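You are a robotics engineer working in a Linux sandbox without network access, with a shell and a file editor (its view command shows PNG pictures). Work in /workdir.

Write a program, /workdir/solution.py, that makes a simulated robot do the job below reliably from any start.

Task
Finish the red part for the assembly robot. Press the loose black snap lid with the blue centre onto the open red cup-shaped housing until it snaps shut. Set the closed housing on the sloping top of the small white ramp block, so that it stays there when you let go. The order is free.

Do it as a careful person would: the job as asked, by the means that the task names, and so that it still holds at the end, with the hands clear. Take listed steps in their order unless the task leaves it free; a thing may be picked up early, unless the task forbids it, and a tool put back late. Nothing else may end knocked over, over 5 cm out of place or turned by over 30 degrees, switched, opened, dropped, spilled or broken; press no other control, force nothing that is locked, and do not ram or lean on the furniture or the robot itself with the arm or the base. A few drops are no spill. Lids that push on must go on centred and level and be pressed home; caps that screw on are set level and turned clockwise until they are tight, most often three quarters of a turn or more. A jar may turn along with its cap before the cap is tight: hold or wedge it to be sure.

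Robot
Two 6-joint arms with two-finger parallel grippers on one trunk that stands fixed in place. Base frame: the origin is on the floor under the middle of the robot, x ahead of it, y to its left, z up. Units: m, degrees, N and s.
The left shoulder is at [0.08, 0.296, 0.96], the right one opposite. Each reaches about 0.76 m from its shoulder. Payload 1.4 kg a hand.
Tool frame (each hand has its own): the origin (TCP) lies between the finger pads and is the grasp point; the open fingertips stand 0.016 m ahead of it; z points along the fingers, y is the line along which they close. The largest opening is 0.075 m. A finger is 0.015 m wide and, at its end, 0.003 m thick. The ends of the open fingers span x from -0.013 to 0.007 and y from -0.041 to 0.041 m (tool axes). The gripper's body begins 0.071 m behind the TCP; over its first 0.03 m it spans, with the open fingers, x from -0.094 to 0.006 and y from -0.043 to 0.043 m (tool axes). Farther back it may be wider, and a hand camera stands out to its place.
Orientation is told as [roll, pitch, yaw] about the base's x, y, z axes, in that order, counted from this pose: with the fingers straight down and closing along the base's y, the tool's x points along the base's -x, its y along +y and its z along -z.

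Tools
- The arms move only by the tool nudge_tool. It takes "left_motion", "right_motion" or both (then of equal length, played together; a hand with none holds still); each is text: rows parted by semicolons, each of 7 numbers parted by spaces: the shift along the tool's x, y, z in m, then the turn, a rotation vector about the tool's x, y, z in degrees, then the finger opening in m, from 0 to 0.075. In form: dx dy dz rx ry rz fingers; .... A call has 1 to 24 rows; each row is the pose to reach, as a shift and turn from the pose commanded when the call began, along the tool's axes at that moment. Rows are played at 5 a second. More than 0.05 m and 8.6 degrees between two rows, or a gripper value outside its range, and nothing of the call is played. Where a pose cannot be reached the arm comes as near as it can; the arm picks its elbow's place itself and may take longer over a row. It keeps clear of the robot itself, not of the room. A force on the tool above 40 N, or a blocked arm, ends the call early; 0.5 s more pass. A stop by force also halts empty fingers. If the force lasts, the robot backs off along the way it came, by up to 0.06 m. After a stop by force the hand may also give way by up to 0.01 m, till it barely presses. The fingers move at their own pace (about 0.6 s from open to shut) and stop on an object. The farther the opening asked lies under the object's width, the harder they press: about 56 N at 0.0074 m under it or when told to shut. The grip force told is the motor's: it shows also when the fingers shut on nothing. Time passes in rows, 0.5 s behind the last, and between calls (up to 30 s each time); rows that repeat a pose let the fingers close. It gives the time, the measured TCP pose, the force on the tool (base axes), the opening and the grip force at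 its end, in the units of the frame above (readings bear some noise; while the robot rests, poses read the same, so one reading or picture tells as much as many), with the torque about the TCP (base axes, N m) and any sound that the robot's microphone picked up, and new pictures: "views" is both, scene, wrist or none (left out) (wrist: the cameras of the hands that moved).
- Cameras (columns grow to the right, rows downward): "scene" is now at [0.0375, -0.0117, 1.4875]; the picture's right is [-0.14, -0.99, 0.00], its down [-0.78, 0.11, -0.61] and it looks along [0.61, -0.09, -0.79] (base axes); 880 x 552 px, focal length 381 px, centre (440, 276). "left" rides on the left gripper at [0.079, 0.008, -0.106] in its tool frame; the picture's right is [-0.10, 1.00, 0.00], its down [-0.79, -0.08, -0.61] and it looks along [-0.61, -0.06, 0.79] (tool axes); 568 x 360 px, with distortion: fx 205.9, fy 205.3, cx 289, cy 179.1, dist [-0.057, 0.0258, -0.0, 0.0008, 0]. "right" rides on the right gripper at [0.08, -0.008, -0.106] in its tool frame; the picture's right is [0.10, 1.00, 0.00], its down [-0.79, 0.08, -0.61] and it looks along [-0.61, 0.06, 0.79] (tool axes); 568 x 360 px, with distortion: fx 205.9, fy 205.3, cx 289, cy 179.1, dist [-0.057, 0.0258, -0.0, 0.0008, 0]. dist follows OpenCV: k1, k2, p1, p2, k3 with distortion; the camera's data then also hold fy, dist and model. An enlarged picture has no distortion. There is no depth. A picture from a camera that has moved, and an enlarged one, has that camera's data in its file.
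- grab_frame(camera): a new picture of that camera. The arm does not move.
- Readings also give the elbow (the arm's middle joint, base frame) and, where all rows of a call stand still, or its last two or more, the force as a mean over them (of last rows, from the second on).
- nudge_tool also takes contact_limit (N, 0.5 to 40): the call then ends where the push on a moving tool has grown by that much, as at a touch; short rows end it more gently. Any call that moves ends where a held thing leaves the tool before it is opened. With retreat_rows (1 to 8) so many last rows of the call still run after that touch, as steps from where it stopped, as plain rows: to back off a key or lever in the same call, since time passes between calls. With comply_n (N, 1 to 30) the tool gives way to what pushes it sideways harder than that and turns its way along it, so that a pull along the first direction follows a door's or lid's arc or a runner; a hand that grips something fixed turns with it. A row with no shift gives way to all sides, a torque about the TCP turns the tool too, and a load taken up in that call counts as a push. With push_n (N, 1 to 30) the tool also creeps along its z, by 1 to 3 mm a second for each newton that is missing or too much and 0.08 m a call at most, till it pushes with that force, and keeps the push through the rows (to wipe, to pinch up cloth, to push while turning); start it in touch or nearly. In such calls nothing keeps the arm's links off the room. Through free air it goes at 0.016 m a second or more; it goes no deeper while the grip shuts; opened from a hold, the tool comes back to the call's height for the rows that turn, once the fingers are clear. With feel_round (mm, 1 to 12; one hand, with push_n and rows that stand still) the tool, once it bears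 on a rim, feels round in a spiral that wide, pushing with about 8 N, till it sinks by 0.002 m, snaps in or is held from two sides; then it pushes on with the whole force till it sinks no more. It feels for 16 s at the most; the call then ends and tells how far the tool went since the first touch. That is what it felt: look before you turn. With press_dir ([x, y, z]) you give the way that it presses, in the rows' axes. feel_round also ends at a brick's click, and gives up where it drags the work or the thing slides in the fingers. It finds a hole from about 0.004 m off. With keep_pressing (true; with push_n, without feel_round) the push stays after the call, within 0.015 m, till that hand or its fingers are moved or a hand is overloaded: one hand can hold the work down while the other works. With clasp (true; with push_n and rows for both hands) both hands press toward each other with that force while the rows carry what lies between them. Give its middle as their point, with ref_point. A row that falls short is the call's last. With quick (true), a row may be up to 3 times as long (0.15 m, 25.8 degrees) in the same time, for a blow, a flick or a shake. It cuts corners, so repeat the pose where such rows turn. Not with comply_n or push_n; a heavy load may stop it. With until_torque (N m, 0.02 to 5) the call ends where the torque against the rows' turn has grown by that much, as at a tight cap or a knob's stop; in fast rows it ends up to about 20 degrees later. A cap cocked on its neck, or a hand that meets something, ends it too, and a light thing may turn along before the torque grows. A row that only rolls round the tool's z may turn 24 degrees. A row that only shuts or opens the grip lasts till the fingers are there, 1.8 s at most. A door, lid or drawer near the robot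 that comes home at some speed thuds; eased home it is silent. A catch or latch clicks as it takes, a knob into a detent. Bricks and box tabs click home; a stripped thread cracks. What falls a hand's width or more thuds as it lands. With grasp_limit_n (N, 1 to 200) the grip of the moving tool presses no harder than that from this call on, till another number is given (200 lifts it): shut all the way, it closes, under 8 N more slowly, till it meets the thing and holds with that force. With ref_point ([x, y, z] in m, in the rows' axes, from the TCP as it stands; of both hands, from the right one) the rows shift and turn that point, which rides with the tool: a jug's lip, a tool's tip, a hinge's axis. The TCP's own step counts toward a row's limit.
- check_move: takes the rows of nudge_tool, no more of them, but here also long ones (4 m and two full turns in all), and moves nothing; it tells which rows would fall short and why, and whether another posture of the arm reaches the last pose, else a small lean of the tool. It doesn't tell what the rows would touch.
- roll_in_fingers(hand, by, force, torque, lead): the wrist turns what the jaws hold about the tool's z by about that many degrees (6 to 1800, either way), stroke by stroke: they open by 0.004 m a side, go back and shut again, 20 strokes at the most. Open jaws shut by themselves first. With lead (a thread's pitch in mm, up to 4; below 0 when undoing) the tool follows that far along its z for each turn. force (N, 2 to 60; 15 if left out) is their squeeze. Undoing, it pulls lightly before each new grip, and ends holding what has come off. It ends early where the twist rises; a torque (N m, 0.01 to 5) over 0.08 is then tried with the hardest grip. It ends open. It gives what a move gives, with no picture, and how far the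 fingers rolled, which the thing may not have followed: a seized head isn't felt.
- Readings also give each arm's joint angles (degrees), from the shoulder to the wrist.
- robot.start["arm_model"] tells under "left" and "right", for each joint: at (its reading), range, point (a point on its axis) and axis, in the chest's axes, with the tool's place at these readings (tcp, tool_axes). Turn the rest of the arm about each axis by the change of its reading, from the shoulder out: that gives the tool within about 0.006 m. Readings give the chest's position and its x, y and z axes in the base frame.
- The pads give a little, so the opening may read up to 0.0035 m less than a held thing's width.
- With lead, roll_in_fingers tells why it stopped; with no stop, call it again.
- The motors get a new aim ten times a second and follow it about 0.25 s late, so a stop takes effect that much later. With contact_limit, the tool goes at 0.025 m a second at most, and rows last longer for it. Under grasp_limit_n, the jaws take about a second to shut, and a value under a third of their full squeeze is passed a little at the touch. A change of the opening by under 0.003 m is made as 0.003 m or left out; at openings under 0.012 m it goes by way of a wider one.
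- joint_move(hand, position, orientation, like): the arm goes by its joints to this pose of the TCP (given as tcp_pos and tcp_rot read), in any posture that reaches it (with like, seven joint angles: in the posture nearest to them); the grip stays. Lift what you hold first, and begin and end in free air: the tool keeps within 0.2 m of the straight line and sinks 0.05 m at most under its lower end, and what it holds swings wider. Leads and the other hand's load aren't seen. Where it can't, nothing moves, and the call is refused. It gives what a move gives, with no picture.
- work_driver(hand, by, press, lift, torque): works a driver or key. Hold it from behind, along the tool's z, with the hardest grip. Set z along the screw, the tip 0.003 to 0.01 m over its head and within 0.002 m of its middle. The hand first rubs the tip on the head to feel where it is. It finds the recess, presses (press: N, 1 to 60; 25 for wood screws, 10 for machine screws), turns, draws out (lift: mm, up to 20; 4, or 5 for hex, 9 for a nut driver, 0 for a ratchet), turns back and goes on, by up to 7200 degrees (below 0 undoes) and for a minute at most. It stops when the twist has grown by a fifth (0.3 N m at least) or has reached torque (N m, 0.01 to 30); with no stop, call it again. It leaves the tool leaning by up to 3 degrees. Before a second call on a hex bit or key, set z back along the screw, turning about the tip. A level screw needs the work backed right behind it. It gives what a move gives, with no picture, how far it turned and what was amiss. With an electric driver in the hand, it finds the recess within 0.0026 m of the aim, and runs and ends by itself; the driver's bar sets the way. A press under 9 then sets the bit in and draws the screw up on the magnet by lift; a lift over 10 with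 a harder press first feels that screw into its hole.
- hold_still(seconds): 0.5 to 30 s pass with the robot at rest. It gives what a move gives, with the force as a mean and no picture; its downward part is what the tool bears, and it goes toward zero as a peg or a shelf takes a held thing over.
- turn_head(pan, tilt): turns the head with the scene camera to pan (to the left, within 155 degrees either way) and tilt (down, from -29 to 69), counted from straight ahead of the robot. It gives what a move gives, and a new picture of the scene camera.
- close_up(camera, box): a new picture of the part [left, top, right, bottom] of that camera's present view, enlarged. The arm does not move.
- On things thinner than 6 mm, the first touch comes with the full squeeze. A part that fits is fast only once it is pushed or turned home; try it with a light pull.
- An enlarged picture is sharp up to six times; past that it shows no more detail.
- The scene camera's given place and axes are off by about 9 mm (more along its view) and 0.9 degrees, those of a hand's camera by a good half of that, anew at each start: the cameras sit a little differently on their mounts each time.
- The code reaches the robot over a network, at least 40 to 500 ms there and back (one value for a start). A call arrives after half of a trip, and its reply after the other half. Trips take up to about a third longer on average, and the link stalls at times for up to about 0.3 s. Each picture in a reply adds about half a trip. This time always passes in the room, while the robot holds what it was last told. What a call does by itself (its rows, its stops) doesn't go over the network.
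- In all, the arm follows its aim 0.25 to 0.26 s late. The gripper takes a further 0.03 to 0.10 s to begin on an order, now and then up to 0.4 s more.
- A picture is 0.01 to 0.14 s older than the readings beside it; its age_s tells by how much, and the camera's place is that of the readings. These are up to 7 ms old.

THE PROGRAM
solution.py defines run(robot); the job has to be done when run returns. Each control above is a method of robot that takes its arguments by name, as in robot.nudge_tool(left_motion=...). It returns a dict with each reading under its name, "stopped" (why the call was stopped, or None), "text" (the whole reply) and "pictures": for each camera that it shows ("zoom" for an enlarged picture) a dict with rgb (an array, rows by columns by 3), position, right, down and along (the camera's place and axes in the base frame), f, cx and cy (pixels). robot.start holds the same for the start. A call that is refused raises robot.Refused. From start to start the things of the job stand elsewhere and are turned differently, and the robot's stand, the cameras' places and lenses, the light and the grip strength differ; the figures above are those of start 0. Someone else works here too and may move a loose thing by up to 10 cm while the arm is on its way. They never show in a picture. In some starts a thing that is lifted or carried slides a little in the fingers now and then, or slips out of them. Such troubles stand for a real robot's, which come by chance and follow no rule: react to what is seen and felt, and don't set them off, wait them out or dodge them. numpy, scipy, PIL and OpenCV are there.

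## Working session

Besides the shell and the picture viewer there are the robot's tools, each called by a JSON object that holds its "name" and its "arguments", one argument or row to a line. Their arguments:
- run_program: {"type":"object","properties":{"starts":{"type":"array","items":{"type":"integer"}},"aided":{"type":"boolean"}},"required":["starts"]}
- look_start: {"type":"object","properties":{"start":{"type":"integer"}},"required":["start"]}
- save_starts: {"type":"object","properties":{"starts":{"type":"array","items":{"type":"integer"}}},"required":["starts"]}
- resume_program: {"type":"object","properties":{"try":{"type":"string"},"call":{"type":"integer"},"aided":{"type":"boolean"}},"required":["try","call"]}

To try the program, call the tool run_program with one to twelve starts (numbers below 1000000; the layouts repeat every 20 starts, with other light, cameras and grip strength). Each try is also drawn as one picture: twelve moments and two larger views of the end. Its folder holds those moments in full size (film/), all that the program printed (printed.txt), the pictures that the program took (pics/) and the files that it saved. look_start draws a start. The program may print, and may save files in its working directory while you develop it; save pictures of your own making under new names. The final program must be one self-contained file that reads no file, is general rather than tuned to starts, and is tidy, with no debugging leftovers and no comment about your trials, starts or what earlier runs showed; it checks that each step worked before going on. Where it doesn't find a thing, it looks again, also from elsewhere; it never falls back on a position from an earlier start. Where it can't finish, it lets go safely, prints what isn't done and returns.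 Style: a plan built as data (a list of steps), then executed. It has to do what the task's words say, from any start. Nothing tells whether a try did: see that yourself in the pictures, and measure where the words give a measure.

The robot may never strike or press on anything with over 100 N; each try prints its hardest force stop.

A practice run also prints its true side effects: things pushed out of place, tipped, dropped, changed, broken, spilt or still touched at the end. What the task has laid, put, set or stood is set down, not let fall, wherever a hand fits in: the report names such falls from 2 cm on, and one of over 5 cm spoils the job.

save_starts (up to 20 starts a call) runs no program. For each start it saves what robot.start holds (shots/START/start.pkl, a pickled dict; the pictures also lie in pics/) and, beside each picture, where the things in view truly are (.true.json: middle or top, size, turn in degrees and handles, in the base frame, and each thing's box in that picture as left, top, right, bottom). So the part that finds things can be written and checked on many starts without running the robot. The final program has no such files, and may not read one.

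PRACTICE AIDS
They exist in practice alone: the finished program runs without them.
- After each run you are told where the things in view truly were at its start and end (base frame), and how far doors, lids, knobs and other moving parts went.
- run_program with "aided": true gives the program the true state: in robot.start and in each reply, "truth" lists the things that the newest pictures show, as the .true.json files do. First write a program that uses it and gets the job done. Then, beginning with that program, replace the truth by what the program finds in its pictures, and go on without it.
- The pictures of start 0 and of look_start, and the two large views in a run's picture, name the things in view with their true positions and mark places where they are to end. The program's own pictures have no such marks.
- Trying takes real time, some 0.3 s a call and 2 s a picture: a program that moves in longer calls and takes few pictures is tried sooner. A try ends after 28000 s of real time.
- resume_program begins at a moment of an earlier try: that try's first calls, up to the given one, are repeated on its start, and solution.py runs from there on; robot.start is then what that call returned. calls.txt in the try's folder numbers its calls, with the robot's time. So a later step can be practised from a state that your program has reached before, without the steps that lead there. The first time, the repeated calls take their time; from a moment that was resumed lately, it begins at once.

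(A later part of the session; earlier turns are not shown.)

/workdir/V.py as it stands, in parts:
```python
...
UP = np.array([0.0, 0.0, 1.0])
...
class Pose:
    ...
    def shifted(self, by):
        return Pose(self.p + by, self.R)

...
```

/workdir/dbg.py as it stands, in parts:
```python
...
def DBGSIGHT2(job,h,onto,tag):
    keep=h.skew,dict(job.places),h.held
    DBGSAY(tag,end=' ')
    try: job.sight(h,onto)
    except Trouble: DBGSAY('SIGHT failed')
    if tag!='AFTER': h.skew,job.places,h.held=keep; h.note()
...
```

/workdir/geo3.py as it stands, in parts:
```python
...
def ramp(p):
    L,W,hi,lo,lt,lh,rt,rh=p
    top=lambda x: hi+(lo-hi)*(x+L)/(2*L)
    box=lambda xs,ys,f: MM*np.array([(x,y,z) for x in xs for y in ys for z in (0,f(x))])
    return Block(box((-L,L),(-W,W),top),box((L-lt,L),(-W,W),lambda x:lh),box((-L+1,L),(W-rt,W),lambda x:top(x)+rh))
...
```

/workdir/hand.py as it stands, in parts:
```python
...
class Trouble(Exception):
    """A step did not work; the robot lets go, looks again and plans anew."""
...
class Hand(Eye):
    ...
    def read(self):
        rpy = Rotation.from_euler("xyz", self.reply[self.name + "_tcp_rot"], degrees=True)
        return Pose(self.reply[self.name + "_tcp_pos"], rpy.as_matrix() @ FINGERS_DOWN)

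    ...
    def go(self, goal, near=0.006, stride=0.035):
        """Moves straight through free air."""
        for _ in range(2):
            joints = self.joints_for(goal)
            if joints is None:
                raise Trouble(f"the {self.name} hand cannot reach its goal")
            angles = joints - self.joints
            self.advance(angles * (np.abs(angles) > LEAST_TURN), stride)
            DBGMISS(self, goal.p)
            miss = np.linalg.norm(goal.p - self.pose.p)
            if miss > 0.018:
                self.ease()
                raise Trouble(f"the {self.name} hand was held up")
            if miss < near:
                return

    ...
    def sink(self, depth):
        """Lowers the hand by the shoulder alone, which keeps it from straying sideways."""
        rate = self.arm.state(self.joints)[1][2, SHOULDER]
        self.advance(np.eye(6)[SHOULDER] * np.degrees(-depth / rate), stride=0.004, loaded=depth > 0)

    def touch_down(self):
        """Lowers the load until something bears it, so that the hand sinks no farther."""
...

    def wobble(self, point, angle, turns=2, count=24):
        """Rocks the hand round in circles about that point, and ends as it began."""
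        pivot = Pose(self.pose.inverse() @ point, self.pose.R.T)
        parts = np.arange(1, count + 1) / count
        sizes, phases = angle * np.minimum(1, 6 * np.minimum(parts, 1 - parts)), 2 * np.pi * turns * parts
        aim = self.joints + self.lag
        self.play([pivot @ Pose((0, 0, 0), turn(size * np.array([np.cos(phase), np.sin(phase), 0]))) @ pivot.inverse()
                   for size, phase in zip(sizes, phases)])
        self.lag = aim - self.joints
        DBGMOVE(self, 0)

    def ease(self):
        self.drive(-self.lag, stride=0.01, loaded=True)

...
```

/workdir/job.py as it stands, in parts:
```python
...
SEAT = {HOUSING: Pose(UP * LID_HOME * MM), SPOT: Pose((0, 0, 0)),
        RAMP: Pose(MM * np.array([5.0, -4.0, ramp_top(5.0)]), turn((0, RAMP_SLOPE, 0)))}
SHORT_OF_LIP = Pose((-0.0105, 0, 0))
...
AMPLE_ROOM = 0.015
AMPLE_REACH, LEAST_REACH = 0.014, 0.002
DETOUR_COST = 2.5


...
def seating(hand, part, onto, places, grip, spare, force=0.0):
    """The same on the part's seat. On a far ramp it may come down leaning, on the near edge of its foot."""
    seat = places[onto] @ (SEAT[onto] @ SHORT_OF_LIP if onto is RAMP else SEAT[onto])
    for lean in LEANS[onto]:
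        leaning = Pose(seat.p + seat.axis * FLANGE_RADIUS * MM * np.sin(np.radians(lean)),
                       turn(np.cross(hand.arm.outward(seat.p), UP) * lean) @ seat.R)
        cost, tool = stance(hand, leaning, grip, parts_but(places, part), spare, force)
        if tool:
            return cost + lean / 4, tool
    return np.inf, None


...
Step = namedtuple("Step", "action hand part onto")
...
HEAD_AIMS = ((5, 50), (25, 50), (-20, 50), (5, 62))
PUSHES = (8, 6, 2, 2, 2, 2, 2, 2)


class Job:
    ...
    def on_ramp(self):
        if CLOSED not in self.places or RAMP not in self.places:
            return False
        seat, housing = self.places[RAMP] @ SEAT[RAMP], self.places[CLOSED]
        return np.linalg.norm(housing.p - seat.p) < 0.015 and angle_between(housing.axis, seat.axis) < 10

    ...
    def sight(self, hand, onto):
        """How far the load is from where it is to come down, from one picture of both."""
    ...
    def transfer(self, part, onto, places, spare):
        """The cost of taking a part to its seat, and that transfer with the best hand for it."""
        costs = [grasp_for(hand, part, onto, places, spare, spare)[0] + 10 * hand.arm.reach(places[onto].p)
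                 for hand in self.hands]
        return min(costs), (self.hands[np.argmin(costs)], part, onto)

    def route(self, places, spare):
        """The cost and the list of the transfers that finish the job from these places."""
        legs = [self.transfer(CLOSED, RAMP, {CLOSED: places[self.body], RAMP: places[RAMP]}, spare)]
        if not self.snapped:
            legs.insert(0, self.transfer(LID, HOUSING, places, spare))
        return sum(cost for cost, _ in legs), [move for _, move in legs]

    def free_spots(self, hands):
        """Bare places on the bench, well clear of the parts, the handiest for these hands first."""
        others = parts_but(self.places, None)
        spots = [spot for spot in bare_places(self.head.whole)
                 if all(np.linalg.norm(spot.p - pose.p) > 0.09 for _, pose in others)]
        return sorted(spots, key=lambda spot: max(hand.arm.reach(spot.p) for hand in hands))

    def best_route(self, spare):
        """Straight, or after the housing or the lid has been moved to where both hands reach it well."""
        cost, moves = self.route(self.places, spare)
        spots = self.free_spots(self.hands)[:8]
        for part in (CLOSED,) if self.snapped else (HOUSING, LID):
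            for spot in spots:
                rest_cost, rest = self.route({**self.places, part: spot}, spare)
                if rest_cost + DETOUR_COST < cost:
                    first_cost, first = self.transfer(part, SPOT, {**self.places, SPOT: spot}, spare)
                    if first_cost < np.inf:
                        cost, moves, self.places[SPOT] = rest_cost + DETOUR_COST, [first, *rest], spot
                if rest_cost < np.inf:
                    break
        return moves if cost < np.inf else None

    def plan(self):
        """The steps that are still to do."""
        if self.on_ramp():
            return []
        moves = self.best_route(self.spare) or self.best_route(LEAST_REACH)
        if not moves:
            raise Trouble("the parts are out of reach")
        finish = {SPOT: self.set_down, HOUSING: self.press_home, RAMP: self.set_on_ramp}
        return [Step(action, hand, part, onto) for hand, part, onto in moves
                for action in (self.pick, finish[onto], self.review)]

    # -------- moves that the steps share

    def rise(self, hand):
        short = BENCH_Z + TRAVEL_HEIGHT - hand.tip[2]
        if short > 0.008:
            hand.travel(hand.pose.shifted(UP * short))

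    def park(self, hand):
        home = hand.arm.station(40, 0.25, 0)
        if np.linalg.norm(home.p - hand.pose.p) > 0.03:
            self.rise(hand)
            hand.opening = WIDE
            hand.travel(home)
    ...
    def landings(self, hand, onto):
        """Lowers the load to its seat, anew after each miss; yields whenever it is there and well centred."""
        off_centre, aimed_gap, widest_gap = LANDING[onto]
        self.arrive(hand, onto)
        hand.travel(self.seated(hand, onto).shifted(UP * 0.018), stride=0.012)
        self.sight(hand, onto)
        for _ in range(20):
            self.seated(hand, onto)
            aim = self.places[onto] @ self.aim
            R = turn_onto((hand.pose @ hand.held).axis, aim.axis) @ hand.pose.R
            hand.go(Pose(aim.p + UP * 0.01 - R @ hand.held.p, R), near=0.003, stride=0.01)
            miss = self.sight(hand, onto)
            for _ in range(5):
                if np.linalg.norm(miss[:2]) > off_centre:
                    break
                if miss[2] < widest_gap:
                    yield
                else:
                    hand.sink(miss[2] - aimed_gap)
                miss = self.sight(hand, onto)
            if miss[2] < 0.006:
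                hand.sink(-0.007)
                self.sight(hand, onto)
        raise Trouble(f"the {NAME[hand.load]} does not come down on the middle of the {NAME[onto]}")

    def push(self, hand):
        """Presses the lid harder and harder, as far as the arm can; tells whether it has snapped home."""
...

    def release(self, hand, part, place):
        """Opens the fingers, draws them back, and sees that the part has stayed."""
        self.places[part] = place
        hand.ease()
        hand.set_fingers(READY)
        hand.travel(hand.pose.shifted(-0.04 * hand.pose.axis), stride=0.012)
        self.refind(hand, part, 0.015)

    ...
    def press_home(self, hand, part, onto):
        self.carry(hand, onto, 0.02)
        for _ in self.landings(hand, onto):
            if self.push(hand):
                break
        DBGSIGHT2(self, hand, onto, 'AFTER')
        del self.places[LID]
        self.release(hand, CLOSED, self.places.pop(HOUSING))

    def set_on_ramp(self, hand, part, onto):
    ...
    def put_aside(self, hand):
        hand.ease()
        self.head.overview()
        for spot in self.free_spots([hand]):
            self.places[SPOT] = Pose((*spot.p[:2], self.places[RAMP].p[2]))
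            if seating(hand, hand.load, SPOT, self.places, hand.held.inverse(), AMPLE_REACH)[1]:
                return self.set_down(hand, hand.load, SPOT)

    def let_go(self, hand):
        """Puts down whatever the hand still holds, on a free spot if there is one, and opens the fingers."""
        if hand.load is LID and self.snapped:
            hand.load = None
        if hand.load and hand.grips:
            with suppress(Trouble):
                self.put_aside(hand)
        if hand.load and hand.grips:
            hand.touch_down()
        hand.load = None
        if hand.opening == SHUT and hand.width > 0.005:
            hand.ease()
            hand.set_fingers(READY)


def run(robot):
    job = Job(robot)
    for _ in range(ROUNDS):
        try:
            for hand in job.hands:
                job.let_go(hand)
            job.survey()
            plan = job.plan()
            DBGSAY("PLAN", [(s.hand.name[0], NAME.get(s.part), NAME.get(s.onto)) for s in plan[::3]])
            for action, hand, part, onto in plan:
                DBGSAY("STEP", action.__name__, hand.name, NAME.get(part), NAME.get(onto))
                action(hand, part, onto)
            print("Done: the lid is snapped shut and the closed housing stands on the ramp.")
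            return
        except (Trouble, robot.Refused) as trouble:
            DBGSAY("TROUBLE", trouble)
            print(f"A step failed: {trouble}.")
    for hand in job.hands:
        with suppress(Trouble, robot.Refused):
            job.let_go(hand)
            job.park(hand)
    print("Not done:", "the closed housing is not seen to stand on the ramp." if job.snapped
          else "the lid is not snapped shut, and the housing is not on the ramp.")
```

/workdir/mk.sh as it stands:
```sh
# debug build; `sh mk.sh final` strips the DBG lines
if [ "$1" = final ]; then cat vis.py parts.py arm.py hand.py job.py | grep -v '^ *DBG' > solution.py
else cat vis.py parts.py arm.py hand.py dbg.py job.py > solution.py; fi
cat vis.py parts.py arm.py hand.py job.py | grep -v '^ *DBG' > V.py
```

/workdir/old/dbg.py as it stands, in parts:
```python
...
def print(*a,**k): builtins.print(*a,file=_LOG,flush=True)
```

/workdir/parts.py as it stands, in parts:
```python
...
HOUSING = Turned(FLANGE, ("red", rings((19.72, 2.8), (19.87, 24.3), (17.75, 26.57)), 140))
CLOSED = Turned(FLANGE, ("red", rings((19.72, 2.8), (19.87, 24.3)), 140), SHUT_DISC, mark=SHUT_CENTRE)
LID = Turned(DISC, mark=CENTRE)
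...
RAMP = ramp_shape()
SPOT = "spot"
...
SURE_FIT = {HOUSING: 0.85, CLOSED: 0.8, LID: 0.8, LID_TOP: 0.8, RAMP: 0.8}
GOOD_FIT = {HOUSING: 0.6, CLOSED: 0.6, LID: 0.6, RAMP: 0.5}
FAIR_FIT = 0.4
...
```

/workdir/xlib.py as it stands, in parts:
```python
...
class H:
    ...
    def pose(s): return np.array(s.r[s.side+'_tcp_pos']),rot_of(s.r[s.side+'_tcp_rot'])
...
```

```bash
cd /workdir; grep -H "WOBBLE\|tips" runs/026_*/log.txt | sed 's/runs\///; s/\/log.txt: */ /'; f=runs/026_start144/log.txt;  n=$(grep -n "TROUBLE" $f | head -1 | cut -d: -f1); sed -n "$((n-14)),$((n+62))p" $f | grep -v "miss r" | cut -c1-170
```

```text
026_start143 pic 5 tips [ 2.6  0.7 -9. ] [-0.2 -0.  -0.1] share 0
026_start143 pic 6 tips [ 2.6  0.7 -9.1] [-0.1 -0.  -0. ] share 0
026_start143 WOBBLE 4 3 [0.5 0.3 3.6] [0.6 0.3 3.4] [0.1 0.  1.2] [-0.5 -0.3  1.4] [2.9 1.3 0.5] 0.7 False
026_start143 WOBBLE 8 3 [0.4 0.8 3.7] [0.5 0.9 3.4] [0.4 0.4 3.3] [0.5 0.4 3.3] [2.5 1.7 0.3] 1.5 False
026_start143 WOBBLE 4 6 [-0.3  0.3  3.4] [-0.8 -0.   3.5] [0.  0.5 3.3] [-0.1  0.4  3.4] [2.3 2.  0.2] 0.3 False
026_start143 WOBBLE 8 6 [0.4 0.  3.5] [ 0.2 -0.1  3.4] [ 0.4 -0.   3. ] [ 0.2 -0.1  3.2] [3.5 1.5 0.6] 1.9 False
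026_start143 WOBBLE 4 3 [ 1.2 -0.   3.5] [ 0.8 -0.2  3.6] [-0.4  0.2  3.3] [-0.5  0.2  3.3] [3.1 1.1 0.5] 0.1 False
026_start143 WOBBLE 8 3 [0.1 0.  1.6] [-0.  -0.1  1.1] [-0.  -0.1  1.1] [ 0.  -0.1  1.5] [ 1.2 -0.   0.6] 0.5 False
026_start143 WOBBLE 4 6 [0.5 0.2 3.5] [ 0.2 -0.   3.4] [0.3 0.  3.2] [0.3 0.  3.2] [ 1.4  1.2 -0.3] 0.8 False
026_start143 WOBBLE 8 6 [1.6 0.9 3.3] [1.7 0.9 3.2] [0.4 0.  3. ] [ 0.1 -0.1  3.2] [2.1 1.9 0.6] 1.7 False
026_start144 pic 5 tips [ 4.7 -0.2 -5.8] [ 0.1 -0.   0.1] share 0
026_start144 pic 6 tips [ 4.7 -0.2 -5.8] [ 0.1 -0.   0.1] share 0
026_start144 WOBBLE 4 3 [-1.6 -0.7  3.5] [-1.4 -0.5  3.4] [-0.2 -0.2  1.6] [-0.2 -0.2  1.8] [0.2 0.6 0.6] 0.3 False
026_start144 WOBBLE 8 3 [1.5 1.  3.7] [1.7 1.1 3.3] [1.7 1.1 3.6] [1.8 1.2 3.6] [0.8 0.4 1.2] 1.3 False
026_start144 WOBBLE 4 6 [1.2 0.1 3.6] [1.  0.4 3.5] [-0.  -0.3  3.4] [-0.  -0.3  3.5] [3.6 0.9 0.8] 1.2 False
026_start144 WOBBLE 8 6 [-0.6 -0.2  3.6] [-0.4 -0.1  3.4] [-0.3  0.   2.2] [-0.6 -0.3  3.2] [1.  1.5 2.1] 6.4 False
026_start144 WOBBLE 4 3 [ 0.6 -0.6  3.7] [0.7 0.1 3.5] [0.2 0.2 3.3] [0.4 0.3 3.4] [2.8 2.  0.7] 1.4 False
026_start144 WOBBLE 8 3 [ 0.1 -0.2  3.3] [ 0.2 -0.1  3.1] [ 0.  -0.3  3.2] [-0.  -0.4  3.2] [3.8 1.7 1.2] 0.8 False
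026_start144 WOBBLE 4 6 [0.  0.6 3.6] [0.2 0.7 3.5] [0.2 0.3 3.8] [-2.5 -1.6  3.7] [ 4.1  3.3 12. ] 2.3 False
026_start157 pic 5 tips [-5.9  2.2  3.9] [ 0.3 -0.   0.2] share 0
026_start157 pic 6 tips [-5.9  2.2  3.9] [ 0.3 -0.   0.2] share 0
026_start157 WOBBLE 4 3 [-0.4  0.7  3. ] [-0.4  0.7  3. ] [0.3 0.1 1.1] [0.3 0.1 1.3] [-0.8  1.4  0.7] 0.5 False
026_start157 WOBBLE 8 3 [ 0.2 -0.3  3. ] [ 0.3 -0.2  2.8] [ 0.2 -0.2  2.8] [ 0.2 -0.2  2.8] [ 1.1 -1.4  2.3] 1.2 False
026_start157 WOBBLE 4 6 [ 0.2 -0.2  2.9] [ 0.4 -0.1  2.8] [0.5 0.3 3. ] [0.5 0.2 3. ] [6.4 4.5 2. ] 0.9 False
026_start157 WOBBLE 8 6 [-1.   1.   3.5] [-1.  1.  3.] [ 0.3  0.2 -0.2] [ 0.3  0.2 -0.3] [2.  2.7 2.9] 0.5 True
026_start159 pic 5 tips [ 1.4  6.1 12.3] [ 0.1 -0.   0.1] share 0
026_start159 pic 6 tips [ 1.4  6.1 12.4] [ 0.1 -0.   0.1] share 0
026_start159 WOBBLE 4 3 [ 0.1 -0.3  3.6] [ 0.  -0.4  3.7] [-0.  -0.5  3.5] [ 0.1 -0.4  3.4] [2.7 0.  0.3] 0.9 False
026_start159 WOBBLE 8 3 [-0.9  1.6  3.6] [-0.8  1.6  3.4] [-0.2 -0.2  0.3] [-0.2 -0.1  0.3] [1.2 2.7 1.3] 1.2 True
   r t114.5 at [484.3 -14.3 992.5] q [32.4 58.1 14.3 84.9 85.1 -0.5] lag [  0.8  -11.23   1.4   -2.6    0.9    0.  ] F [0.5, 1.7, -2.1] w 0.0385 54.5 
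   pic 69 lid top [ 0.4841 -0.0121  0.9723] lean [2.4 5.5] share 0.94
   pic 70 housing [ 0.4853 -0.0078  0.9147] lean [0.  0.7] share 0.97
SIGHT housing rtz [-3.97 -2.39 35.53] ang 5.4 tip in part [-0.6 -0.5  3.6] g 27.0 skew [ 0.1 -1.5  0. ]
   r t137.0 at [486.7  -8.5 965.1] q [34.  64.5  7.7 87.2 88.9 -0.5] lag [  0.81 -26.09  39.71 -25.05   1.6    0.  ] F [15.2, 9.1, 11.3] w 0.0385 54.0 
   pic 71 lid top [ 0.4867 -0.0078  0.9449] lean [-1.8  4.6] share 0.92
   pic 72 housing [ 0.4875 -0.0056  0.9156] lean [-0.3  0. ] share 0.94
SIGHT housing rtz [-2.09 -1.43  7.17] ang 4.8 tip in part [-0.4 -0.4  3.5] g 27.0 skew [-0.1 -1.7  0.1]
   r t163.2 at [486.4  -8.1 964. ] q [34.1 64.7  7.7 87.2 89.  -0.5] lag [  1.06 -31.52  56.01 -34.72   2.28   0.  ] F [16.0, 10.3, 11.0] w 0.0385 54.0 
   r t166.2 at [414.3 -55.7 932.6] q [ 35.5  13.4 105.   25.8  92.3  -0.4] lag [ 0.28  1.05 -4.99  4.35  0.43 -0.1 ] F [4.2, 2.9, 0.7] w 0.0385 54.3 
   r t167.0 at [417.1 -53.4 936.8] q [ 35.5  12.  107.   22.3  92.2  -0.3] lag [ 0.   1.4 -2.   3.5  0.1 -0.1] F [3.7, 2.1, 6.0] w 0.0385 53.8 
TROUBLE the right hand was held up
   r t167.8 at [417.1 -53.4 937. ] q [ 35.5  11.  109.   19.8  92.2  -0.3] lag [ 0.   1.  -2.   2.5  0.   0. ] F [1.3, 0.5, 4.4] w 0.0385 53.7 
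AIM free spot lean 0.0
   r t169.5 at [412.3 -57.3 968.2] q [ 35.4   8.6 104.2  27.6  92.1  -0.3] lag [ 0.1  -0.04 -3.63  2.78  0.1   0.  ] F [3.8, 1.9, -0.5] w 0.0385 53.7 
   r t170.3 at [414.7 -55.1 971.8] q [ 35.5   8.8 103.4  27.7  92.2  -0.3] lag [ 0.16  1.26 -2.84  1.68  0.28  0.  ] F [-3.0, -3.2, -1.1] w 0.0385 53.6 
   pic 73 lid top [ 0.4202 -0.0518  0.9529] lean [  8.  -13.9] share 0.93
   r t172.6 at [380.3  18.9 976.6] q [45.2 25.9 74.5 53.8 90.8  0.2] lag [ 0.12  1.44 -1.54  1.92 -0.5   0.11] F [-3.1, -3.9, -1.4] w 0.0385 54.0 
   pic 74 lid top [0.3814 0.0202 0.9567] lean [ 1.  -1.2] share 0.89
   r t173.8 at [381.   18.4 971.6] q [45.  26.6 74.5 53.8 90.8  0.2] lag [ 0.2   0.82  0.    0.    0.   -0.  ] F [0.6, 1.1, 3.1] w 0.0385 54.2 
   r t174.6 at [381.6  18.8 969. ] q [45.  26.9 74.5 53.6 90.8  0.2] lag [0.   0.91 0.   0.2  0.   0.  ] F [-0.4, -1.0, 0.8] w 0.0385 53.5 
   r t175.3 at [382.   19.2 965.7] q [45.  27.4 74.5 53.5 90.8  0.2] lag [0.   0.81 0.   0.1  0.   0.  ] F [-2.9, -2.5, 0.2] w 0.0385 53.8 
   r t176.1 at [383.1  19.8 964. ] q [45.  27.7 74.5 53.3 90.8  0.2] lag [0.   0.91 0.   0.2  0.   0.  ] F [-0.9, -1.2, 0.7] w 0.0385 54.1 
   r t176.9 at [383.5  19.9 961. ] q [45.  28.  74.6 53.1 90.8  0.2] lag [ 0.   1.  -0.1  0.2  0.   0. ] F [-3.6, -2.5, 0.2] w 0.0385 54.0 
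   r t177.7 at [383.4  20.5 957. ] q [45.  28.5 74.6 53.  90.9  0.2] lag [ 0.   0.9  0.   0.1 -0.1  0. ] F [-2.3, -2.1, -0.2] w 0.0385 53.8 
   r t178.4 at [384.2  20.6 953.6] q [45.  29.  74.6 52.8 90.8  0.2] lag [0.   0.79 0.   0.2  0.1  0.  ] F [-2.7, -2.1, -0.9] w 0.0385 53.5 
   r t179.2 at [384.4  21.2 951.5] q [45.  29.3 74.6 52.6 90.9  0.2] lag [ 0.    0.89  0.    0.2  -0.1   0.  ] F [2.0, 1.9, 2.2] w 0.0385 53.7 
   r t180.0 at [385.1  21.2 947.3] q [45.  29.8 74.7 52.4 90.9  0.2] lag [ 0.    0.79 -0.1   0.2   0.    0.  ] F [-2.8, -3.2, -0.9] w 0.0385 54.1 
   r t180.8 at [385.9  22.5 945.8] q [45.  30.1 74.7 52.1 90.9  0.2] lag [0.   0.89 0.   0.3  0.   0.  ] F [1.1, 2.5, 2.1] w 0.0385 53.6 
   r t181.6 at [386.2  23.  943.3] q [45.  30.4 74.7 51.9 90.9  0.2] lag [0.   0.99 0.   0.2  0.   0.  ] F [-1.2, 0.2, 0.8] w 0.0385 54.5 
   r t182.4 at [386.3  23.  940.2] q [45.  30.8 74.7 51.9 90.9  0.2] lag [0.   0.98 0.   0.   0.   0.  ] F [-1.1, -2.2, 1.2] w 0.0385 54.3 
   r t183.2 at [386.6  23.2 937.9] q [45.  31.2 74.7 51.8 90.9  0.2] lag [0.   0.97 0.   0.1  0.   0.  ] F [-2.3, -2.8, 1.1] w 0.0385 53.6 
   r t183.9 at [386.6  23.3 937.8] q [45.  31.2 74.7 51.8 90.9  0.2] lag [0.   1.36 0.   0.   0.   0.  ] F [-3.2, -1.8, 1.1] w 0.0385 53.8 
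   r t184.7 at [387.1  23.2 937.9] q [45.  31.5 74.  52.4 90.9  0.2] lag [ 0.    1.45  0.7  -0.6   0.    0.  ] F [-1.9, 1.1, 3.0] w 0.0385 54.0 
   r t185.5 at [386.9  23.4 937.8] q [45.  31.6 74.  52.3 90.9  0.2] lag [0.   1.74 0.   0.1  0.   0.  ] F [-3.4, -2.7, 2.0] w 0.0385 53.9 
   pic 75 lid top [0.3872 0.0238 0.9177] lean [-1.7  1.4] share 0.86
   r t186.6 at [388.   24.6 938.4] q [45.  31.6 73.9 52.1 90.8  0.2] lag [0.  0.  0.1 0.2 0.1 0. ] F [1.0, 0.7, 0.2] w 0.0385 54.0 
   r t188.0 at [387.8  25.  938.5] q [45.1 31.6 73.9 52.  91.   0.2] lag [-0.1  0.   0.1  0.3 -0.1  0. ] F [2.22, 2.22, 0.79] w 0.0565 0.1 
   r t189.6 at [376.   14.9 977.5] q [45.2 27.2 71.9 57.7 91.   0.3] lag [ 0.14 -0.34 -0.87  0.95  0.   -0.1 ] F [0.7, 0.9, -1.9] w 0.0565 0.0 
   pic 76 lid [0.3871 0.0272 0.918 ] lean [ 0.7 -0.2] share 0.98
   r t191.7 at [ 377.    14.3 1010.7] q [45.1 28.6 62.1 66.1 91.   0.2] lag [ 0.1   0.83 -0.91  0.85  0.    0.1 ] F [-3.7, -4.2, -2.9] w 0.0565 0.1 
   r t196.8 at [ 244.5 -455.  1036.5] q [-40.5  -1.9  92.7  82.6  89.2  -0.3] lag [ 0.19  0.36 -0.53  0.27  0.45 -0.13] F [-2.4, 4.0, -3.6] w 0.075 0.0 
   r t197.9 at [ 253.9 -463.3 1034.7] q [-40.2   0.6  90.7  82.   89.9   0.1] lag [ 0.21 -0.53  0.47 -0.28  0.14  0.13] F [-0.1, -2.1, 1.4] w 0.075 0.0 
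   pic 77 ramp [0.4833 0.1406 0.9235] lean [ 0.4 -0.8] share 0.82
   pic 78 ramp [ 0.6502 -0.3793  0.9429] lean [-0.2  1.5] share 0.37
   pic 79 housing [ 0.4782 -0.0015  0.9247] lean [-0.2 -0. ] share 0.9
   pic 80 lid [0.3758 0.0294 0.9253] lean [ 0.2 -0.9] share 0.96
PLAN [('r', 'lid', 'housing'), ('l', 'closed housing', 'ramp')]
STEP pick right lid housing
   r t207.2 at [378.3  28.9 990. ] q [45.9 26.3 71.2 55.4 90.1  0.3] lag [ 0.18  0.75 -0.83  0.14 -0.2  -0.2 ] F [-3.4, -4.5, -2.6] w 0.075 0.1 
   pic 81 lid [0.388  0.0266 0.9169] lean [-0.2 -0.2] share 0.98
   pic 82 lid [0.3879 0.0263 0.9172] lean [-0.   0.1] share 0.98
   r t209.1 at [385.9  23.7 954.5] q [44.9 27.  78.  48.6 90.1 -0.2] lag [-0.26  0.73  0.56 -0.84 -0.4  -0.21] F [-0.3, 0.5, 1.9] w 0.056 0.0 
   pic 83 lid [0.3891 0.0255 0.9166] lean [0.2 0. ] share 0.98
   r t210.0 at [386.7  23.5 940.7] q [44.6 27.  81.3 45.1 89.6 -0.2] lag [-0.17  0.    0.21 -0.63 -0.27  0.  ] F [2.0, 3.1, 2.1] w 0.056 0.0 
   pic 84 lid [0.3893 0.0258 0.9169] lean [ 0.1 -0.1] share 0.88
GRIPMISS [ 1.4  1.  -2.6]
   r t210.9 at [388.2  25.3 940.1] q [44.7 27.2 81.3 44.5 89.7 -0.1] lag [-0.1   1.    0.   -0.37 -0.1  -0.1 ] F [-1.3, -2.6, -0.8] w 0.056 0.1 
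   pic 85 lid [0.3891 0.0258 0.9168] lean [-0.1 -0. ] share 0.88
GRIPMISS [-0.3 -0.8 -2.1]
   r t211.8 at [388.2  26.  938.9] q [44.7 27.3 81.3 44.3 89.7 -0.1] lag [0.   1.15 0.   0.2  0.   0.  ] F [-1.4, -0.9, 0.2] w 0.056 0.0 
   pic 86 lid [0.3886 0.026  0.9164] lean [ 0.  -0.1] share 0.87
GRIPMISS [-0.8 -1.3 -1.3]
   r t212.9 at [386.7  24.8 938.9] q [44.7 27.3 81.3 44.8 89.6 -0.1] lag [0.   0.   0.   0.23 0.1  0.  ] F [3.5, 3.0, 1.2] w 0.056 0.1 
```

View /workdir/runs/026_start144/film.png

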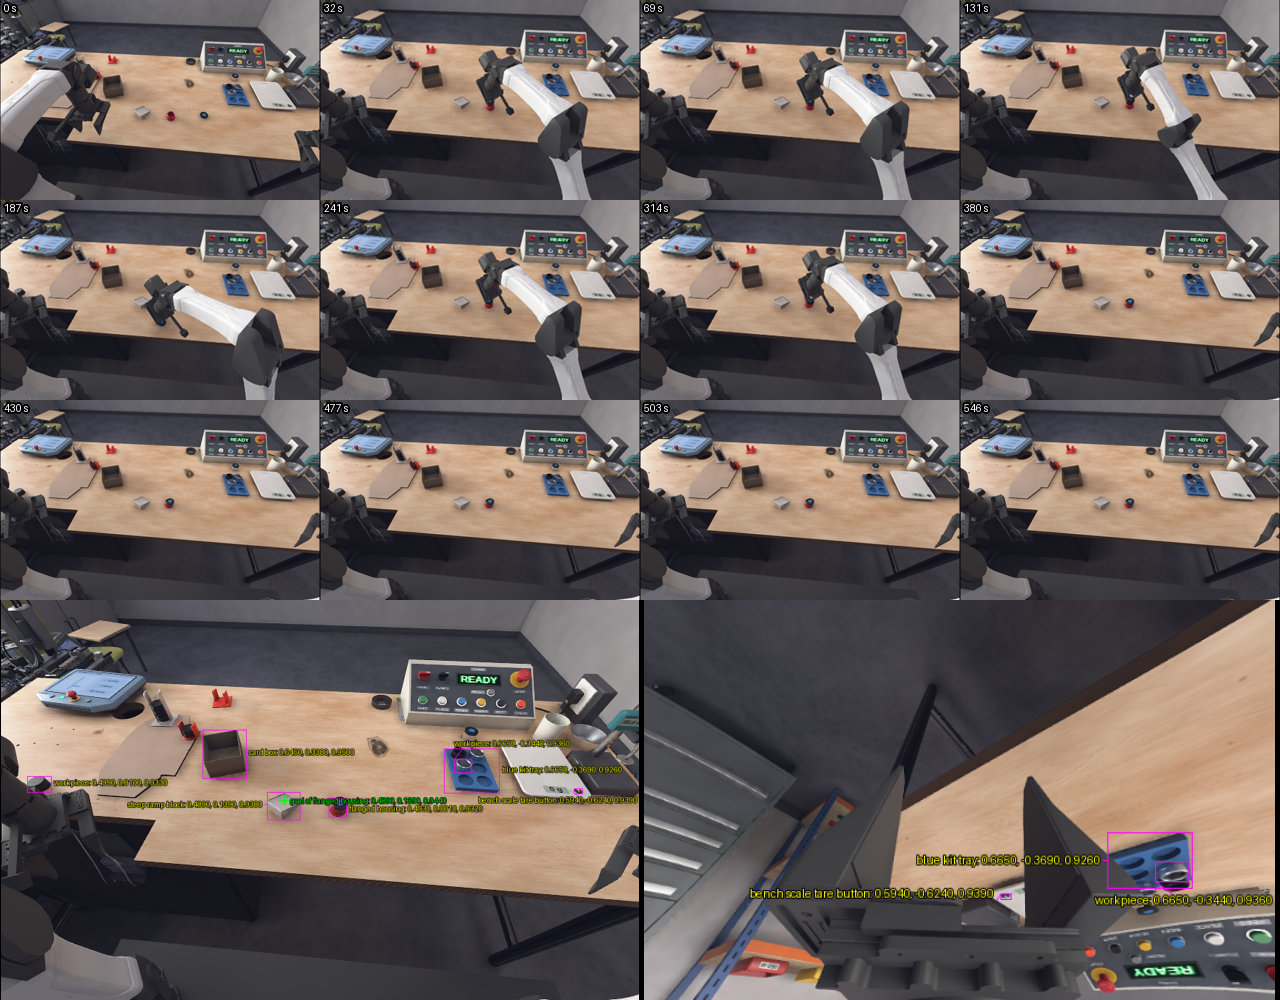

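```bash
cd /workdir
f=runs/026_start144/log.txt;  n=$(grep -n "TROUBLE" $f | sed -n 2p | cut -d: -f1); sed -n "$((n-24)),$((n+42))p" $f | grep -v "miss r" | cut -c1-170
```

```text
   pic 123 lid top [ 0.5001 -0.0008  0.946 ] lean [-0.1 -0.1] share 0.91
   pic 124 housing [ 0.4999 -0.0011  0.9159] lean [0.2 0.1] share 0.92
SIGHT housing rtz [0.29 0.29 7.98] ang 0.4 tip in part [-0.6 -0.9  5.2] g 27.2 skew [-0.  -1.8  0.1]
   r t273.9 at [498.7  -1.2 963.1] q [34.4 52.  34.1 68.7 90.4 -0.3] lag [ 0.    1.46 -0.7   0.9   0.1   0.  ] F [1.2, 0.8, 3.5] w 0.0382 54.1 
   pic 125 lid top [0.5006 0.0003 0.9413] lean [-0.4 -0. ] share 0.89
   pic 126 housing [ 0.5005 -0.0005  0.9156] lean [-0.4  0.1] share 0.93
SIGHT housing rtz [0.37 0.46 3.64] ang 0.1 tip in part [-0.5 -0.8  5.1] g 27.2 skew [-0.2 -2.1  0.2]
   r t275.2 at [500.1   0.5 962.4] q [34.5 53.2 31.9 69.7 90.4 -0.4] lag [-0.1   1.73  2.37  0.27  0.08  0.11] F [-3.6, -2.0, 4.4] w 0.0382 53.7 
   pic 127 lid top [0.5021 0.0021 0.9406] lean [-0.1 -0.1] share 0.94
   pic 128 housing [0.5019 0.0013 0.915 ] lean [-0.1  0.1] share 0.95
SIGHT housing rtz [0.59 0.48 3.47] ang 0.2 tip in part [-0.5 -0.9  5.2] g 27.2 skew [-0.3 -2.3  0.2]
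   r t276.8 at [500.6   0.2 958.3] q [33.7 61.2 16.9 78.7 88.  -0.1] lag [ 0.7  -6.27 17.37 -8.73  2.48 -0.19] F [1.2, 0.0, 6.1] w 0.0382 54.2 {'right hand out of reach, 
   pic 129 lid top [0.5016 0.0021 0.9365] lean [1.1 2.3] share 0.86
   pic 130 housing [0.5011 0.0017 0.9106] lean [-0.3  0.5] share 0.95
SIGHT housing rtz [0.33 0.13 3.79] ang 2.3 tip in part [-0.5 -0.8  5.1] g 26.8 skew [-0.3 -2.9  0.2]
   r t278.2 at [502.7   1.2 974.8] q [33.6 60.3 15.1 79.  87.9  0. ] lag [ 0.8  -6.84 18.37 -9.34  2.45 -0.26] F [-2.7, -2.0, 4.2] w 0.0382 54.1 
   pic 131 lid top [0.5047 0.0039 0.9531] lean [ 2.9 -0. ] share 0.98
   pic 132 housing [0.5085 0.0065 0.9275] lean [ 2.1 -3.1] share 0.96
SIGHT housing rtz [-2.96  0.07  3.72] ang 3.1 tip in part [-0.6 -1.   5.2] g 26.9 skew [-0.2  0.8  0.3]
WOBBLE 4 6 [0.  0.6 3.6] [0.2 0.7 3.5] [0.2 0.3 3.8] [-2.5 -1.6  3.7] [ 4.1  3.3 12. ] 2.3 False
   r t280.8 at [498.5  -3.4 982.4] q [33.1 59.7 14.3 80.8 86.9  0.1] lag [ 0.5  -7.24  0.8  -1.8   1.   -0.1 ] F [-1.2, 0.0, 0.2] w 0.0382 53.5 {'right hand out of reach,
   pic 133 lid top [ 0.499  -0.0013  0.9606] lean [1.4 3.7] share 0.82
   pic 134 housing [0.5097 0.0087 0.9184] lean [0.7 1.3] share 0.33
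TROUBLE the housing is not where it was
   r t282.6 at [491.2  -8.8 938.9] q [32.9 61.8 19.7 80.  86.5  0.1] lag [ 0.2 -2.1 -5.4  0.8  0.4  0. ] F [1.1, 1.2, -0.3] w 0.0382 53.5 
AIM free spot lean 0.0
   r t298.1 at [491.6 -10.4 964.5] q [32.5 48.7 39.7 67.5 85.8  0.1] lag [ 0.19 -4.67  0.7  -0.38  0.32  0.  ] F [6.0, 4.0, 2.0] w 0.0382 54.1 
   r t300.6 at [491.1 -10.6 963.6] q [32.5 49.3 38.6 68.3 85.8  0.1] lag [ 0.  -0.6  1.1 -0.8  0.   0. ] F [-0.9, -0.7, 4.1] w 0.0382 54.2 
   r t305.6 at [491.4 -10.3 963.1] q [32.5 50.  37.5 69.  85.7  0.2] lag [ 0.    0.44  1.1  -0.7   0.1  -0.1 ] F [-6.2, -3.3, 5.1] w 0.0382 54.0 
   r t313.6 at [491.7  -9.6 963.1] q [32.5 49.9 37.6 68.9 85.7  0.2] lag [ 0.    1.24 -0.1   0.1   0.    0.  ] F [-1.5, -1.4, 6.7] w 0.0382 54.0 
   r t314.4 at [491.9  -9.7 962.9] q [32.5 50.5 36.5 69.6 85.6  0.1] lag [ 0.    0.99  1.1  -0.7   0.1   0.1 ] F [-6.7, -2.9, 5.7] w 0.0382 53.7 
   r t315.1 at [492.   -9.6 963.1] q [32.5 50.8 36.  69.9 85.6  0.2] lag [ 0.    1.03  0.5  -0.3   0.   -0.1 ] F [-5.6, -3.7, 4.2] w 0.0382 54.0 
   r t315.9 at [492.   -9.6 963.1] q [32.5 50.8 36.  69.9 85.6  0.2] lag [0.   1.38 0.   0.   0.   0.  ] F [-6.3, -3.8, 4.8] w 0.0382 53.6 
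   r t316.7 at [492.   -9.5 962.8] q [32.5 50.8 36.  69.9 85.6  0.1] lag [0.   1.72 0.   0.   0.   0.1 ] F [-7.7, -4.0, 4.9] w 0.0382 54.0 
   r t317.6 at [491.9  -9.5 963.7] q [32.5 51.1 35.3 70.3 85.6  0.2] lag [ 0.  -0.3  0.7 -0.4  0.  -0.1] F [-5.3, -3.3, 3.1] w 0.0382 53.5 
   r t319.0 at [491.5  -9.9 955.4] q [32.5 51.9 35.6 70.3 85.6  0.1] lag [ 0.  -1.1  0.4 -0.4  0.   0. ] F [-2.26, -1.17, 1.23] w 0.0563 0.1 
   r t337.7 at [488.6 -13.5 996.6] q [32.2 43.5 42.4 66.1 85.1  0.2] lag [ 0.06 -2.12  0.11 -0.84  0.05 -0.1 ] F [5.5, 3.3, 2.8] w 0.0563 0.0 
   r t340.1 at [ 491.1  -10.9 1019.1] q [32.5 42.2 40.2 66.4 85.7  0.2] lag [ 0.13 -1.33  0.83 -1.13  0.01  0.  ] F [6.3, 3.0, 4.0] w 0.0563 0.1 
   r t354.8 at [ 242.4 -456.7 1041.8] q [-39.7   0.3  89.6  85.8  91.4   0.1] lag [-0.35  0.04  0.88 -1.54 -1.08 -0.73] F [-3.6, 4.7, -5.2] w 0.075 0.1 
   r t355.6 at [ 251.  -462.4 1033.2] q [-39.8   2.4  89.4  84.2  90.8  -0.3] lag [-0.33 -0.24  1.27 -0.88 -1.03 -0.64] F [-0.4, 0.9, 0.0] w 0.075 0.0 
   pic 135 ramp [0.4835 0.1406 0.9232] lean [ 0.3 -0.8] share 0.81
   pic 136 ramp [ 0.648  -0.3774  0.9453] lean [-0.1  0.8] share 0.34
   pic 137 housing [0.487  0.0023 0.9235] lean [-0.4 -0.5] share 0.62
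   pic 138 lid [ 0.4798 -0.003   0.9512] lean [-0.6 -0.1] share 0.95
PLAN [('r', 'housing', 'free spot'), ('l', 'lid', 'housing'), ('l', 'closed housing', 'ramp')]
STEP pick right housing free spot
   r t369.4 at [ 493.3    0.9 1005.5] q [34.8 39.9 48.3 58.5 90.1 -0.6] lag [ 0.49  0.2  -0.37  0.3  -0.47  0.3 ] F [2.6, 1.1, 1.9] w 0.075 0.1 
   r t370.6 at [ 484.4   -1.7 1004.8] q [35.3 39.5 48.5 60.5 90.5 -0.5] lag [ 0.19 -1.04  0.6  -0.61 -0.03  0.6 ] F [4.2, 3.3, -0.2] w 0.075 0.1 
   pic 139 housing [ 0.4955 -0.0017  0.9153] lean [-1.8  1.5] share 0.57
TROUBLE the housing is not where it was
   r t379.1 at [ 251.1 -456.8 1039.1] q [-39.8   0.9  89.5  84.5  89.6   0.7] lag [-0.17 -0.26  0.79 -0.04  0.46 -0.3 ] F [-3.4, 3.2, -4.5] w 0.075 0.0 
   pic 140 ramp [0.485  0.1406 0.9209] lean [-0.5 -0.5] share 0.83
   pic 141 ramp [ 0.6646 -0.3868  0.9331] lean [-1.4 -0.5] share 0.35
   pic 142 housing [0.4869 0.0023 0.9235] lean [-0.4 -0.5] share 0.62
   pic 143 lid [ 0.4797 -0.003   0.9513] lean [-0.6 -0.1] share 0.95
PLAN [('r', 'housing', 'free spot'), ('l', 'lid', 'housing'), ('l', 'closed housing', 'ramp')]
STEP pick right housing free spot
   r t393.1 at [ 487.8    0.5 1005.9] q [35.3 38.7 50.  58.2 90.6 -0.8] lag [ 0.05  1.26 -1.81  0.78 -0.22  0.25] F [-5.6, -4.8, -3.0] w 0.075 0.0 
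```

```bash
cd /workdir; python3 - <<'EOF'
s=open('hand.py').read()
s=s.replace(s[s.index('    def wobble(self'):s.index('    def ease(self')],'')
s=s.replace("            if miss > 0.018:\n","            if miss > 0.018 and goal.p[2] < self.pose.p[2] + 0.01:\n")
open('hand.py','w').write(s)

s=open('parts.py').read()
s=s.replace("GOOD_FIT = {HOUSING: 0.6,","GOOD_FIT = {HOUSING: 0.5,")
open('parts.py','w').write(s)

s=open('job.py').read()
s=s.replace('''    seat = places[onto] @ (SEAT[onto] @ SHORT_OF_LIP if onto is RAMP else SEAT[onto])
''','''    seat = places[onto] @ (SEAT[onto] @ SHORT_OF_LIP if onto is RAMP else SEAT[onto])
    spare = spare + PRESS_REACH * (onto is HOUSING)
''')
s=s.replace("AMPLE_REACH, LEAST_REACH = 0.014, 0.002\n","AMPLE_REACH, LEAST_REACH = 0.014, 0.002\nPRESS_REACH = 0.006                                             # more reach to spare for pressing\n")
old=s[s.index('    def best_route(self'):s.index('    # -------- moves that the steps share')]
new='''    def best_route(self, spare):
        """Straight, or after the housing or the lid has been moved to where both hands reach it well."""
        cost, moves = self.route(self.places, spare)
        spots = self.free_spots(self.hands)[:8]
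        for part in (CLOSED,) if self.snapped else (HOUSING, LID):
            for spot in spots:
                rest_cost, rest = self.route({**self.places, part: spot}, spare)
                if rest_cost + DETOUR_COST < cost:
                    first_cost, first = self.transfer(part, SPOT, {**self.places, SPOT: spot}, spare)
                    if first_cost < np.inf:
                        cost, moves, self.places[SPOT] = rest_cost + DETOUR_COST, [first, *rest], spot
                if rest_cost < np.inf:
                    break
        return moves if cost < np.inf else None

    def clearing(self, part):
        """A transfer that only takes this part to a free spot."""
        for self.places[SPOT] in self.free_spots(self.hands)[:8]:
            cost, move = self.transfer(part, SPOT, self.places, LEAST_REACH)
            if cost < np.inf:
                return [move]
        return None

    def plan(self):
        """The steps to take next."""
        if self.on_ramp():
            return []
        if not self.snapped and np.linalg.norm((self.places[LID].p - self.places[HOUSING].p)[:2]) < 0.038:
            moves = self.clearing(LID)
        else:
            moves = self.best_route(self.spare) or self.best_route(LEAST_REACH) or self.clearing(self.body)
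        if not moves:
            raise Trouble("the parts are out of reach")
        finish = {SPOT: self.set_down, HOUSING: self.press_home, RAMP: self.set_on_ramp}
        return [Step(action, hand, part, onto) for hand, part, onto in moves
                for action in (self.pick, finish[onto], self.review)]

'''
new=new.replace('''        for self.places[SPOT] in self.free_spots(self.hands)[:8]:
''','''        for spot in self.free_spots(self.hands)[:8]:
            self.places[SPOT] = spot
''')
s=s.replace(old,new)
s=s.replace('''                if miss[2] < widest_gap:
                    yield
''','''                if miss[2] < widest_gap:
                    yield miss[2]
''').replace("yields whenever it is there and well centred.","yields the gap whenever it is there and centred.")
s=s.replace('''    def release(self, hand, part, place):''','''    def holds_fast(self, hand):
        """Tries the lid with a light pull: the housing comes along if it has snapped home."""
        height = hand.pose.p[2]
        hand.sink(-0.012)
        self.places[HOUSING] = self.places[HOUSING].shifted(UP * (hand.pose.p[2] - height) / 2)
        self.snapped = self.sight(hand, HOUSING)[2] < 2 * HOME_GAP and hand.pose.p[2] > height + 0.005
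        if self.snapped:
            hand.touch_down()
        return self.snapped

    def release(self, hand, part, place):''')
s=s.replace('''        for _ in self.landings(hand, onto):
            if self.push(hand):
                break
        DBGSIGHT2(self, hand, onto, 'AFTER')
        del self.places[LID]
        self.release(hand, CLOSED, self.places.pop(HOUSING))
''','''        for gap in self.landings(hand, onto):
            if self.push(hand) or (gap < HOME_GAP and self.holds_fast(hand)):
                break
        DBGSIGHT2(self, hand, onto, 'AFTER')
        del self.places[LID], self.places[HOUSING]
        self.release(hand, CLOSED, Pose((hand.pose @ hand.held).p - SEAT[HOUSING].p))
''')
s=s.replace("PUSHES = (8, 6, 2, 2, 2, 2, 2, 2)\n","PUSHES = (8, 6, 2, 2, 2, 2, 2, 2)\nHOME_GAP = 0.0009\n")
s=s.replace('''        if hand.load and hand.grips:
            with suppress(Trouble):
                self.put_aside(hand)
        if hand.load and hand.grips:
''','''        for _ in range(2):
            if hand.load and hand.grips:
                with suppress(Trouble):
                    self.put_aside(hand)
        if hand.load and hand.grips:
''')
s=s.replace('''            print("Done: the lid is snapped shut and the closed housing stands on the ramp.")
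            return
''','''            if job.on_ramp():
                print("Done: the lid is snapped shut and the closed housing stands on the ramp.")
                return
''')
open('job.py','w').write(s)
EOF
sh mk.sh; python3 -c "import solution"; rm -f log.txt fits.pkl; cat t4.py; OMP_NUM_THREADS=1 timeout 550 python3 t4.py 2>&1 | cut -c1-200
```

```text
from V import *
import pickle,json,time,sys
from multiprocessing import Pool
class Rb: pass
def one(n,shift=None):
    r=Rb(); r.start=pickle.load(open(f'shots/{n}/start.pkl','rb'))
    T={t['name']:t for t in json.load(open(f'shots/{n}/pics/000_scene.true.json'))['things']}
    j=Job(r)
    P=lambda k:Pose((*T[k]['centre'][:2],.92),turn(UP*T[k]['yaw'])) if k in T else Pose((.5,-.1,.92))
    j.places={HOUSING:P('flanged housing'),RAMP:P('steep ramp block'),LID:P('snap lid')}
    head=' '.join(f'{NAME[k][0]}{v.p[:2].round(2)}' for k,v in j.places.items())
    t0=time.time()
    try: plan=j.plan()
    except Trouble as t: return f'{n} {head} {t}'
    t1=time.time()-t0
    out=[]; pl=dict(j.places)
    for s in plan:
        if s.action.__name__=='pick':
            c,tool=grasp_for(s.hand,s.part,s.onto,pl,0.002,j.spare)
            if tool is None: c,tool=grasp_for(s.hand,s.part,s.onto,pl,0.002,0.002)
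            out.append(f'{s.hand.name[0]} {NAME[s.part][:3]}>{NAME[s.onto][:4]} c{c:.1f} g{angle_between(-tool.axis,UP):.0f} sw{(np.degrees(np.arctan2(-tool.R[0,1],tool.R[1,1]))-s.hand.arm.heading(pl[s.part].p)):.0f}')
            if s.onto is SPOT: pl[s.part]=pl[SPOT]; out[-1]+=str(pl[SPOT].p[:2].round(2))
            if s.onto is HOUSING: pl={CLOSED:pl[HOUSING],RAMP:pl[RAMP]}
    return f'{n} {head} '+' | '.join(out)+f' {t1:.1f}s'
if __name__=='__main__':
    for l in Pool(2).map(one,range(20)): print(l)
0 h[ 0.51 -0.04] r[0.58 0.08] l[ 0.55 -0.11] r lid>hous c2.5 g28 sw0 | l clo>ramp c4.1 g37 sw0 2.5s
1 h[0.48 0.08] r[0.48 0.17] l[ 0.5  -0.09] l hou>free c0.0 g28 sw0[ 0.38 -0.  ] | r lid>hous c2.5 g28 sw0 | l clo>ramp c2.6 g28 sw0 1.1s
2 h[0.56 0.  ] r[0.48 0.24] l[ 0.5  -0.06] r hou>free c0.8 g34 sw0[ 0.38 -0.  ] | r lid>hous c2.5 g28 sw0 | l clo>ramp c2.7 g28 sw0 4.4s
3 h[ 0.46 -0.08] r[0.49 0.16] l[ 0.5  -0.15] r lid>hous c2.5 g28 sw0 | l clo>ramp c3.2 g31 sw0 2.7s
4 h[ 0.48 -0.01] r[0.49 0.14] l[ 0.5  -0.17] r lid>hous c2.5 g28 sw0 | l clo>ramp c3.3 g37 sw0 2.0s
5 h[0.42 0.08] r[0.49 0.08] l[ 0.5  -0.07] r lid>hous c2.5 g28 sw0 | l clo>ramp c3.4 g28 sw10 0.9s
6 h[0.49 0.05] r[0.47 0.13] l[ 0.55 -0.08] l hou>free c0.1 g28 sw0[ 0.42 -0.02] | r lid>hous c2.5 g28 sw0 | l clo>ramp c2.7 g28 sw0 0.9s
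7 h[ 0.48 -0.06] r[0.52 0.09] l[ 0.5  -0.16] r lid>hous c2.5 g28 sw0 | l clo>ramp c2.6 g31 sw0 1.4s
8 h[ 0.53 -0.01] r[0.45 0.05] l[ 0.5  -0.18] r hou>free c0.4 g31 sw0[ 0.38 -0.02] | r lid>hous c2.5 g28 sw0 | l clo>ramp c3.2 g28 sw0 5.1s
9 h[ 0.5  -0.05] r[0.48 0.16] l[ 0.5  -0.12] r lid>hous c2.5 g28 sw0 | l clo>ramp c3.1 g31 sw0 2.6s
10 h[ 0.49 -0.06] r[0.5  0.09] l[ 0.5  -0.17] r lid>hous c2.5 g28 sw0 | r clo>ramp c2.3 g28 sw0 0.8s
11 h[0.48 0.08] r[0.52 0.2 ] l[ 0.5  -0.13] l hou>free c0.0 g28 sw-0[ 0.38 -0.  ] | r lid>hous c2.5 g28 sw0 | l clo>ramp c2.7 g28 sw0 2.5s
12 h[0.54 0.07] r[0.43 0.2 ] l[ 0.5 -0.1] l hou>free c0.0 g28 sw0[ 0.38 -0.  ] | r lid>hous c2.5 g28 sw-0 | l clo>ramp c2.7 g28 sw0 4.1s
13 h[0.48 0.  ] r[0.51 0.18] l[ 0.5  -0.17] r lid>hous c2.5 g28 sw0 | l clo>ramp c2.3 g28 sw0 1.7s
14 h[0.53 0.16] r[0.44 0.16] l[0.5  0.01] l lid>hous c2.5 g28 sw0 | l clo>ramp c2.5 g28 sw0 1.4s
15 h[0.51 0.03] r[0.56 0.2 ] l[ 0.5  -0.08] l hou>free c0.0 g28 sw0[ 0.38 -0.  ] | r lid>hous c2.5 g28 sw-0 | l clo>ramp c4.4 g31 sw0 3.0s
16 h[0.5  0.09] r[0.49 0.36] l[0.5  0.02] l lid>hous c3.0 g28 sw0 | l clo>ramp c2.4 g28 sw0 2.1s
17 h[ 0.5  -0.06] r[0.52 0.05] l[ 0.5  -0.14] r lid>hous c2.5 g28 sw0 | l clo>ramp c4.0 g34 sw0 2.5s
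18 h[0.56 0.1 ] r[0.43 0.13] l[ 0.5  -0.06] l hou>free c0.0 g28 sw0[ 0.38 -0.  ] | r lid>hous c2.5 g28 sw0 | l clo>ramp c2.5 g28 sw0 3.7s
19 h[ 0.46 -0.09] r[0.5 0.1] l[ 0.5  -0.19] r lid>hous c2.5 g28 sw0 | l clo>ramp c3.0 g31 sw0 1.2s
```

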